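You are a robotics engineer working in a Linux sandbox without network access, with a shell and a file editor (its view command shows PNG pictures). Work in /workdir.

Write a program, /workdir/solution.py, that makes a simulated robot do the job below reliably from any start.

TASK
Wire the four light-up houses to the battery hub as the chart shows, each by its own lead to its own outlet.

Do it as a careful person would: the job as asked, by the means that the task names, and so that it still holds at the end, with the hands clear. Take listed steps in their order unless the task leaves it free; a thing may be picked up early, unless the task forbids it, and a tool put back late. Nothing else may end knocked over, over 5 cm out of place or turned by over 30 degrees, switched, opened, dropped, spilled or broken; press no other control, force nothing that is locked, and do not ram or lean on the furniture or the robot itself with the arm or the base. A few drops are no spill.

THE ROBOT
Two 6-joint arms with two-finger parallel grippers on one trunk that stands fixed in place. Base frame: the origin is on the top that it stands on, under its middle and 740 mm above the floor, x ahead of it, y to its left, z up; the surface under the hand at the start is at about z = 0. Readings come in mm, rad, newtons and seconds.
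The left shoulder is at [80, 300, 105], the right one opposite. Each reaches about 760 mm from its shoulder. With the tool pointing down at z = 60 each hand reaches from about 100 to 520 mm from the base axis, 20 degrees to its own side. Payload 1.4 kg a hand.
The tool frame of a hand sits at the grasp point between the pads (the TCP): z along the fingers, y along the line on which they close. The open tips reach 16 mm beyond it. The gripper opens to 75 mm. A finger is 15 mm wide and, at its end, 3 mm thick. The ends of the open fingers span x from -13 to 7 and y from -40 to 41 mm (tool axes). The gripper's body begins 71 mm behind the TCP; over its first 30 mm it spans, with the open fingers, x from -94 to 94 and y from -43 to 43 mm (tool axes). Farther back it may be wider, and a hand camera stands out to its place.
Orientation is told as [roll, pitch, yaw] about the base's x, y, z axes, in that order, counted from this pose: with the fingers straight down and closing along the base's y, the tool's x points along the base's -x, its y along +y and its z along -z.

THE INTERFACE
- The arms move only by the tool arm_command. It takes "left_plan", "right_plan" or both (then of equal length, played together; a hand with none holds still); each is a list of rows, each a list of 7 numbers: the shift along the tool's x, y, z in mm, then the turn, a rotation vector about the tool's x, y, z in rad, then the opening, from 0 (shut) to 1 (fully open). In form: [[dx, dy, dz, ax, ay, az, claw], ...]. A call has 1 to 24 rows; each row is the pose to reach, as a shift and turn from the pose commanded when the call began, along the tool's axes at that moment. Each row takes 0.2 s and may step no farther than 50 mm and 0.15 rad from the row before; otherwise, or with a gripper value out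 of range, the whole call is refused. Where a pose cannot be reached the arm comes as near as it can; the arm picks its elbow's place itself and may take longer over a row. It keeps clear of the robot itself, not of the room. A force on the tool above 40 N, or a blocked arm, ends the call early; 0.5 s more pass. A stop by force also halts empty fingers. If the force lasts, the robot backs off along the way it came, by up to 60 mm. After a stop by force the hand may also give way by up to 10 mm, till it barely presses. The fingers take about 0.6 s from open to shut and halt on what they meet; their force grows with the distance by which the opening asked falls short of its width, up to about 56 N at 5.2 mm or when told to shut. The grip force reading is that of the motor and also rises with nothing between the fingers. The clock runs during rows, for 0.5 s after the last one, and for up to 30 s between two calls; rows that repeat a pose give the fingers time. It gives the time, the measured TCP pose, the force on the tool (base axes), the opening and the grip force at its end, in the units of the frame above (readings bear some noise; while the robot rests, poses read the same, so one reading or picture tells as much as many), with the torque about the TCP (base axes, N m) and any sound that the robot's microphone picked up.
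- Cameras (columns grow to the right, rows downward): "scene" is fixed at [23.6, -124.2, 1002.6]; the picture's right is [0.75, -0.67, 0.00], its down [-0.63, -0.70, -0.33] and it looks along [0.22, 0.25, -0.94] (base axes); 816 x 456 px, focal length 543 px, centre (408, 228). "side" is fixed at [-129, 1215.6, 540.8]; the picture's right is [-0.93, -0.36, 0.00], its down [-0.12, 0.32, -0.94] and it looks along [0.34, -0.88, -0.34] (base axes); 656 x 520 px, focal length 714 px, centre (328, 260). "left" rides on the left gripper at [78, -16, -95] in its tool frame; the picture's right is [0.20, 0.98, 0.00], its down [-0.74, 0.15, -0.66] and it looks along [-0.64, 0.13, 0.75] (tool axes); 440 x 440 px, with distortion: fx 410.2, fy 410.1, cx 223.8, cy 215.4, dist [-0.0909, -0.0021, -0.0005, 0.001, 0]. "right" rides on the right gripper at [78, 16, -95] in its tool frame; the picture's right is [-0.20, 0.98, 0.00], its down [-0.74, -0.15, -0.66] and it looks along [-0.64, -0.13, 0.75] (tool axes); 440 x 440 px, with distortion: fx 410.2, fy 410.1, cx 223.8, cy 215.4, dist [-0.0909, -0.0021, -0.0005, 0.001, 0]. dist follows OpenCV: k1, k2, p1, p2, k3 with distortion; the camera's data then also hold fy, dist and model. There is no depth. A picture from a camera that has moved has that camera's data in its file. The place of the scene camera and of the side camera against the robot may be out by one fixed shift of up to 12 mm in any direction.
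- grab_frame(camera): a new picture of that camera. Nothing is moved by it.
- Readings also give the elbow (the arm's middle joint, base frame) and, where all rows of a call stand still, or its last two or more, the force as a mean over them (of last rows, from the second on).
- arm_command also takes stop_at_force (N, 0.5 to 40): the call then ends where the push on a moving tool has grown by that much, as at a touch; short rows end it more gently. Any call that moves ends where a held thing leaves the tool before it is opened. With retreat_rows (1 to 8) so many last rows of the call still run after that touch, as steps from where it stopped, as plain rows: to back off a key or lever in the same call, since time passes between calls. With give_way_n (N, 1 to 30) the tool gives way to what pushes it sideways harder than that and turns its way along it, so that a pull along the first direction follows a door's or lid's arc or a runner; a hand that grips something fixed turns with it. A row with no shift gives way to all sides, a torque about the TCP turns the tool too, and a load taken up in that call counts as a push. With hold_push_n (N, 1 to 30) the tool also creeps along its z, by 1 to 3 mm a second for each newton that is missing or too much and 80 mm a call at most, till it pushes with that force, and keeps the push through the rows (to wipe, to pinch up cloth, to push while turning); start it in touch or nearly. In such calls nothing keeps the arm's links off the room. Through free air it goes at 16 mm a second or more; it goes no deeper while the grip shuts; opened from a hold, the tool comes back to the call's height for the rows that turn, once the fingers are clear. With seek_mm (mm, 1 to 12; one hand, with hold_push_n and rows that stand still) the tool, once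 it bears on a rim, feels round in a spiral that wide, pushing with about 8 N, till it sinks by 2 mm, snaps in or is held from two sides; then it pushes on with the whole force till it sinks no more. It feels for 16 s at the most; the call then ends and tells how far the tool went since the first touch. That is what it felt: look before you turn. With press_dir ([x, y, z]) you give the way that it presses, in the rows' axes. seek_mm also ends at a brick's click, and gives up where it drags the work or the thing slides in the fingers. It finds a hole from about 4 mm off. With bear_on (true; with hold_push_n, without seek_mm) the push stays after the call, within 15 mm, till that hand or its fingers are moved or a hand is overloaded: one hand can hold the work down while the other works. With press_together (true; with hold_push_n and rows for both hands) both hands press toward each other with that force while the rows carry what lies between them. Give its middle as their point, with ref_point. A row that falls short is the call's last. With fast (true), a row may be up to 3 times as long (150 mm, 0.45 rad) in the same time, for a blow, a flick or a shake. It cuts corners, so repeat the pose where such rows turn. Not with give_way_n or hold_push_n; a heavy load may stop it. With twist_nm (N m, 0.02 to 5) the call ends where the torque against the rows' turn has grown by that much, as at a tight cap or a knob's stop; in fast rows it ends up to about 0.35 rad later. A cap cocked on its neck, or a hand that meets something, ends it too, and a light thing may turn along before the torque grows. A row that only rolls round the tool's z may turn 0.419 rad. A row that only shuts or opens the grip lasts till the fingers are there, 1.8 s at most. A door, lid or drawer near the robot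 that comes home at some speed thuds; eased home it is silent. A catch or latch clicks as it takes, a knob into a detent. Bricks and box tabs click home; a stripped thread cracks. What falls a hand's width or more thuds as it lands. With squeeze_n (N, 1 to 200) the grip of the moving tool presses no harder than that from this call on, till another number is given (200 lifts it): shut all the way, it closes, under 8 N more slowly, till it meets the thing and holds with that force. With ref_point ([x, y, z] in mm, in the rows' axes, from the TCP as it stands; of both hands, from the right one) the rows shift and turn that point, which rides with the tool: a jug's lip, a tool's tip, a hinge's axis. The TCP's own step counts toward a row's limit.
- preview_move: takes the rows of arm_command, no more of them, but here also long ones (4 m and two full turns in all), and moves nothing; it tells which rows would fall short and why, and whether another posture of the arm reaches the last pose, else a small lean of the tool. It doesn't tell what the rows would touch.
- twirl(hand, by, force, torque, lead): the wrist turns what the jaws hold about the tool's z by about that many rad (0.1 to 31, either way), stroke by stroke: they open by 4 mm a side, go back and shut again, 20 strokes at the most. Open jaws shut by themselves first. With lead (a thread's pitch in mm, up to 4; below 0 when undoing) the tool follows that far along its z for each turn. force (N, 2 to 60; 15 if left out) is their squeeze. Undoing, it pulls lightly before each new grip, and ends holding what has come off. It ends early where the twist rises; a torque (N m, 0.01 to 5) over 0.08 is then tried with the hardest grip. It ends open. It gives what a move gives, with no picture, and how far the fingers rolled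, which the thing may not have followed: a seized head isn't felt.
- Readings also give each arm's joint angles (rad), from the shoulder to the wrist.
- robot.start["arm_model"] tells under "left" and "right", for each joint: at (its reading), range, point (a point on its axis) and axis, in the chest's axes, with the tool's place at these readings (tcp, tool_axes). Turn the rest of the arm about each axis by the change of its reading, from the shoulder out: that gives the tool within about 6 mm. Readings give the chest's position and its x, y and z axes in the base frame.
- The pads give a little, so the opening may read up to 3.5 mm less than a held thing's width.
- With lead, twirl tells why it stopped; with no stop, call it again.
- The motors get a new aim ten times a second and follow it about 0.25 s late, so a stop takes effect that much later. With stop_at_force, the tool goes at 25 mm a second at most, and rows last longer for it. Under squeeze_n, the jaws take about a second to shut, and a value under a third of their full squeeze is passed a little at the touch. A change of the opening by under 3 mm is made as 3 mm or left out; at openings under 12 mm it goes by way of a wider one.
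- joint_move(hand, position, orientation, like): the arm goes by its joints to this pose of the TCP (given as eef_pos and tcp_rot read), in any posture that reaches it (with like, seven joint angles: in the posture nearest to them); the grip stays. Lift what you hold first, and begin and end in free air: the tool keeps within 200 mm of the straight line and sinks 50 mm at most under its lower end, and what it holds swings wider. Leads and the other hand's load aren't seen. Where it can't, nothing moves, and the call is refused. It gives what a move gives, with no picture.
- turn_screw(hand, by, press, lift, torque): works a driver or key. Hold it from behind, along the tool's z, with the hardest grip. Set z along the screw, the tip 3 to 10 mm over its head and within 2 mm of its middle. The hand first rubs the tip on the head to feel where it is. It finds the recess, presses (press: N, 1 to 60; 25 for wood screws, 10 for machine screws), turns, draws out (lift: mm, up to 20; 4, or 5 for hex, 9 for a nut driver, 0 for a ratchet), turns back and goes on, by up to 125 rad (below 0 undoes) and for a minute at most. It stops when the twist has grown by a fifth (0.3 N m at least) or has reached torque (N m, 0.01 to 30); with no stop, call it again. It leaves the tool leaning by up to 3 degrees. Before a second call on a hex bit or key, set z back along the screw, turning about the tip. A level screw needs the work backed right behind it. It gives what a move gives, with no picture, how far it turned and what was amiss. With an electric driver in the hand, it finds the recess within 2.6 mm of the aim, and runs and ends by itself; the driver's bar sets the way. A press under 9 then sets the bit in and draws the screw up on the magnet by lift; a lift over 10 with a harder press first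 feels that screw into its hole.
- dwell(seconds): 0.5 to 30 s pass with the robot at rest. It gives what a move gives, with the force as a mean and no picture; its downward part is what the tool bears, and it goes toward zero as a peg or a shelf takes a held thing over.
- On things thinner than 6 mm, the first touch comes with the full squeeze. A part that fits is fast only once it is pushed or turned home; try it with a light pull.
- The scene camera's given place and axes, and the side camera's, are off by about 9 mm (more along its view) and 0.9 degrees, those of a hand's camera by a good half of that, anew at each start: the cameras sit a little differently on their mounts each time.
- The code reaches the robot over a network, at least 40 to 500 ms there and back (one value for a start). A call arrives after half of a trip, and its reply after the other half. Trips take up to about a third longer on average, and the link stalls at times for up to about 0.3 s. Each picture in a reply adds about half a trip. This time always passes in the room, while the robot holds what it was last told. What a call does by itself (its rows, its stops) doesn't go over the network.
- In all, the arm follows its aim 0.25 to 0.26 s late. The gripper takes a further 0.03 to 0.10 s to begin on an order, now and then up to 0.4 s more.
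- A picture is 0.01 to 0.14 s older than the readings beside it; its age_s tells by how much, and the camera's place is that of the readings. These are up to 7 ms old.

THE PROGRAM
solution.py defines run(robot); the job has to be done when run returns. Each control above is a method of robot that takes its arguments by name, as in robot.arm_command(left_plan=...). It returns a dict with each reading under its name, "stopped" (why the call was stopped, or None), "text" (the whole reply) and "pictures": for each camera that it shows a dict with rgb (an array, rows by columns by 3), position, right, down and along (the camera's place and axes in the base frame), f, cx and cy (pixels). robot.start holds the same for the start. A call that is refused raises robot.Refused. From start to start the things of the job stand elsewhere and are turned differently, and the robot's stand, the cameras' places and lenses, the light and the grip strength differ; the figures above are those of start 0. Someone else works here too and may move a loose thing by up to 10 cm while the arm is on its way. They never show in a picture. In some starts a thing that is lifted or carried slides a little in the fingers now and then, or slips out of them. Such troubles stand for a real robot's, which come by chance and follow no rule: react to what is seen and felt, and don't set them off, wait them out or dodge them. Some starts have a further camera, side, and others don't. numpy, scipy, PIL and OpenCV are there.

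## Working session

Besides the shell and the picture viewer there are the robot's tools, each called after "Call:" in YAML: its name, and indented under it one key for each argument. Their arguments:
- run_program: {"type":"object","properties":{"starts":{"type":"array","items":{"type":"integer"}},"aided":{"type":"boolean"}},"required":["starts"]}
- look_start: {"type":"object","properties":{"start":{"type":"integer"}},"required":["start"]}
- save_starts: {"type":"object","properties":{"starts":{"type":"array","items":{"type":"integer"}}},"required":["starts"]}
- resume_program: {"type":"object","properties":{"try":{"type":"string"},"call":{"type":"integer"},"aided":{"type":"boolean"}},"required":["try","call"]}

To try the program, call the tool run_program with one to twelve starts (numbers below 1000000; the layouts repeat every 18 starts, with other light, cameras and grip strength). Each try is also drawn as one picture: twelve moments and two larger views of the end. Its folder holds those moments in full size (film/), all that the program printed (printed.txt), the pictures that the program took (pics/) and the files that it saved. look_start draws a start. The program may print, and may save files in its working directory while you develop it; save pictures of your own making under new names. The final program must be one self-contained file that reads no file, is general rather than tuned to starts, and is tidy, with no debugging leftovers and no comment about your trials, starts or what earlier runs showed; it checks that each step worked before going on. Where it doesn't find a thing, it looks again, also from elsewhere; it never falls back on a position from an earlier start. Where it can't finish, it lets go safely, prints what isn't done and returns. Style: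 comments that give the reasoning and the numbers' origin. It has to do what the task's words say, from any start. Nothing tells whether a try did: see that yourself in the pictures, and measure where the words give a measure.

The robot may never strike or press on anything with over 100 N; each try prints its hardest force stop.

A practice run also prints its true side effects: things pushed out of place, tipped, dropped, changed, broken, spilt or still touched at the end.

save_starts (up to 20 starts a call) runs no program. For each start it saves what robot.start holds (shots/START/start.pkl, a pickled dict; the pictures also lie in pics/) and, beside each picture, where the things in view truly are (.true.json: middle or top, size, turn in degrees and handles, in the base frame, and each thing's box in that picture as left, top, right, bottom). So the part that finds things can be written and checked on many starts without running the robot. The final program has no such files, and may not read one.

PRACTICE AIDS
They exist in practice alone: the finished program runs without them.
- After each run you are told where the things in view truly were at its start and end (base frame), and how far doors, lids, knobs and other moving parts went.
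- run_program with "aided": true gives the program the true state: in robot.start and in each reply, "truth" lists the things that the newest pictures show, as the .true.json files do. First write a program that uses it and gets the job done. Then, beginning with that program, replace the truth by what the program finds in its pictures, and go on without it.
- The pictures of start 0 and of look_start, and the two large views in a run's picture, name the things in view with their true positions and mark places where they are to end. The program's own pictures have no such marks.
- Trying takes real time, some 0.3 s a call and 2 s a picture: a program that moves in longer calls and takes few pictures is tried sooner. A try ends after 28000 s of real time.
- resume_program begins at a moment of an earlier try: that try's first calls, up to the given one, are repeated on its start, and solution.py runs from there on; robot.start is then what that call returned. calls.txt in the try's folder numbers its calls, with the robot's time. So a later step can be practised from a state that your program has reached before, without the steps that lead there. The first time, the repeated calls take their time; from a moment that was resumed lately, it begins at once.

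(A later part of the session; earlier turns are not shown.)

View /workdir/dev/t.png

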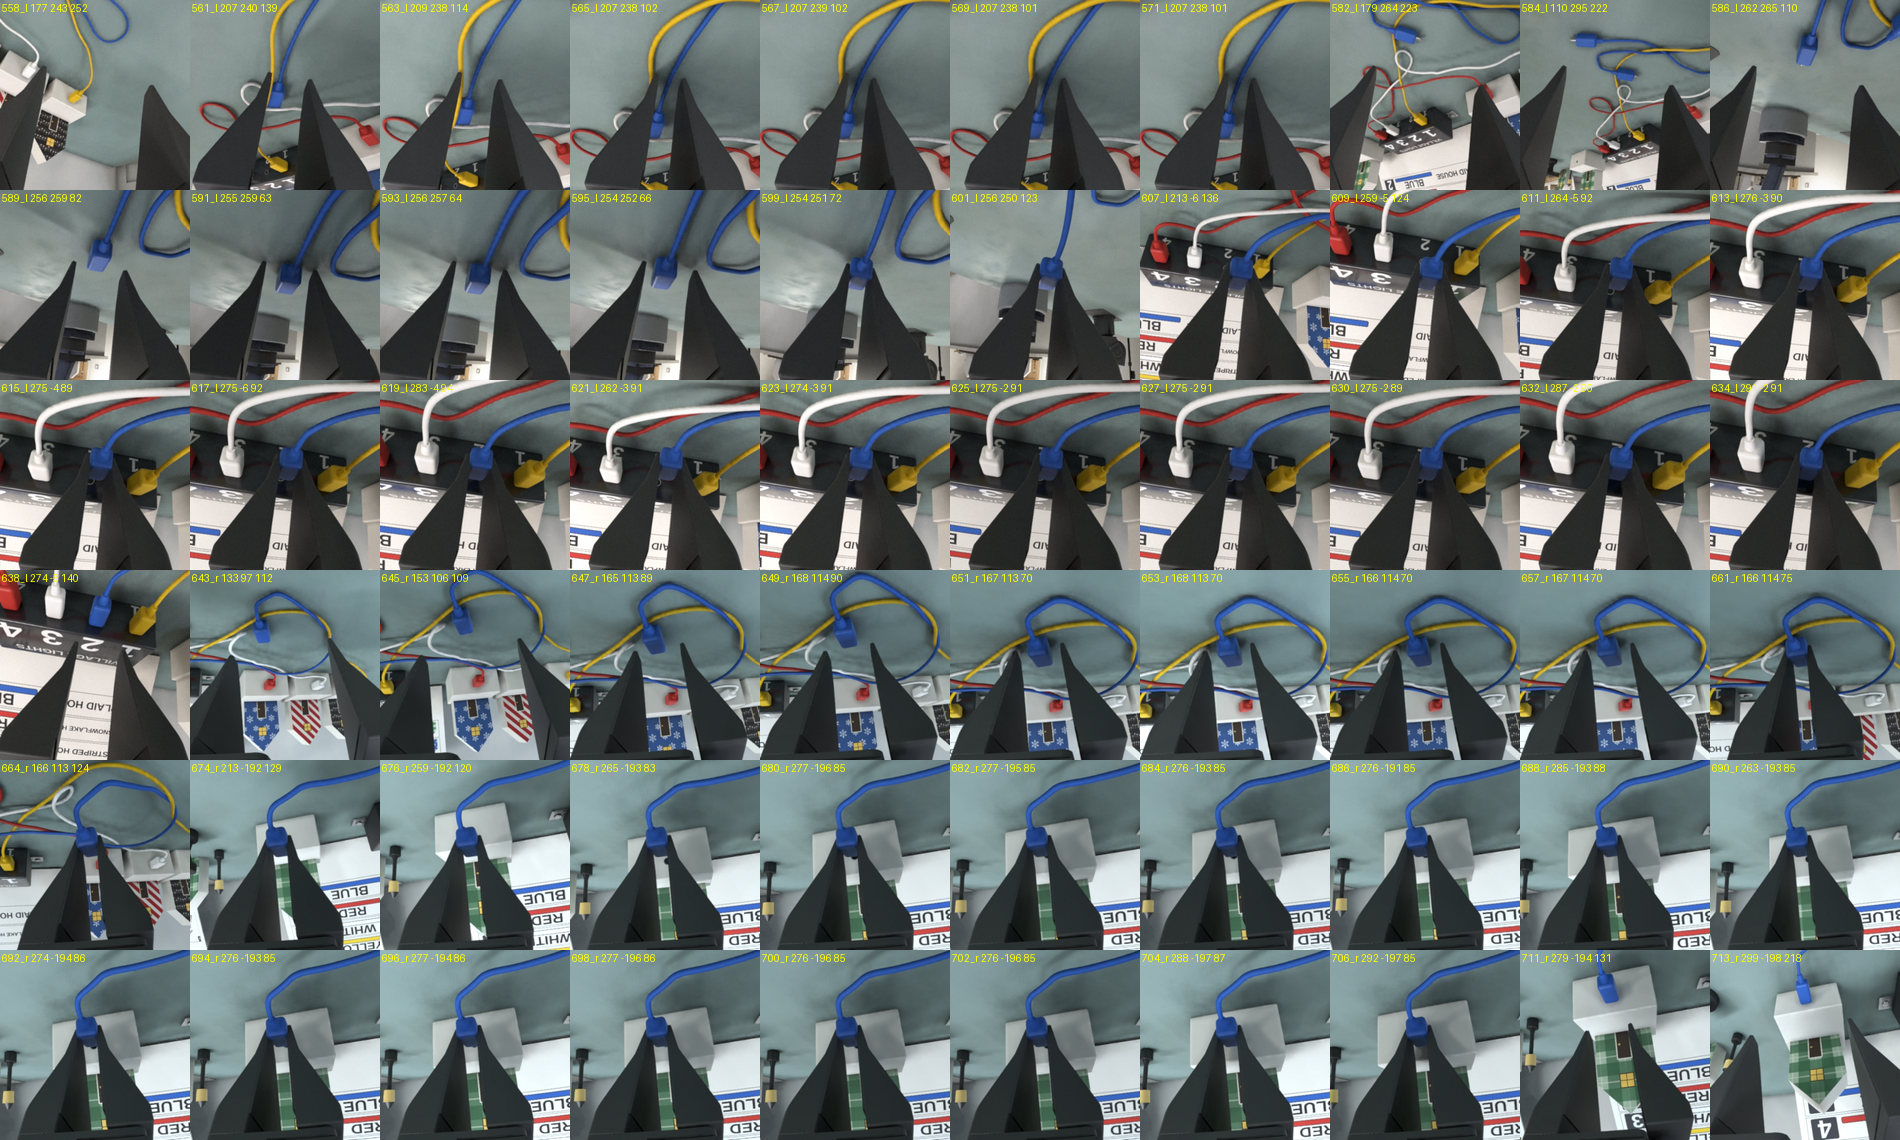

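```bash
cd /workdir && md5sum solution.py runs/04[12]_start*/solution.py | cut -c1-32 | sort | uniq -c; for r in runs/04[12]_start*; do echo -n "$(grep -c '^setback' $r/printed.txt) "; done; echo; cat runs/04[12]_start*/printed.txt | grep '^setback' | sed -E 's/red|blue|white|yellow|left|right|outlet [0-9]|its house|[0-9.]+/_/g' | cut -c1-90 | sort | uniq -c | sort -rn; tail -qn1 runs/04[12]_start*/printed.txt | sort | uniq -c
```

```text
     25 1b3ee487cd6e1279161dc721531f191c
4 5 7 3 2 2 12 4 9 3 11 10 14 5 7 4 4 1 16 6 14 1 2 6 
     66 setback: the _ plug is no longer where it was
     28 setback: the _ lead lies over its own plug
     22 setback: the _ plug needs another grip
      5 setback: the fingers do not get down by the _ lead
      4 setback: a cord holds the _ hand back
      3 setback: the _ plug is not home in _
      3 setback: the _ plug did not find _
      3 setback: the _ cord is not where it seemed to be
      3 setback: another cord hangs on the _ plug
      3 setback: a pose is out of reach
      3 setback on the way to a look: the _ arm was held up: row _ (row _: the arm would meet the 
      2 setback: the fingers missed the _ cord
      1 setback: there is no room for the fingers by the _ plug
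      1 setback: there is no place to lay the _ plug
      1 setback: the _ plug sits askew in the fingers
      1 setback: the _ plug is not held well: the fingers are _ mm apart
      1 setback: the _ arm was held up: stopped in row _ (_ hand): the force on the tool passed it
      1 setback: no clear way for the _ hand
      1 setback: a socket could not be made out
     24 all eight plugs are home
```

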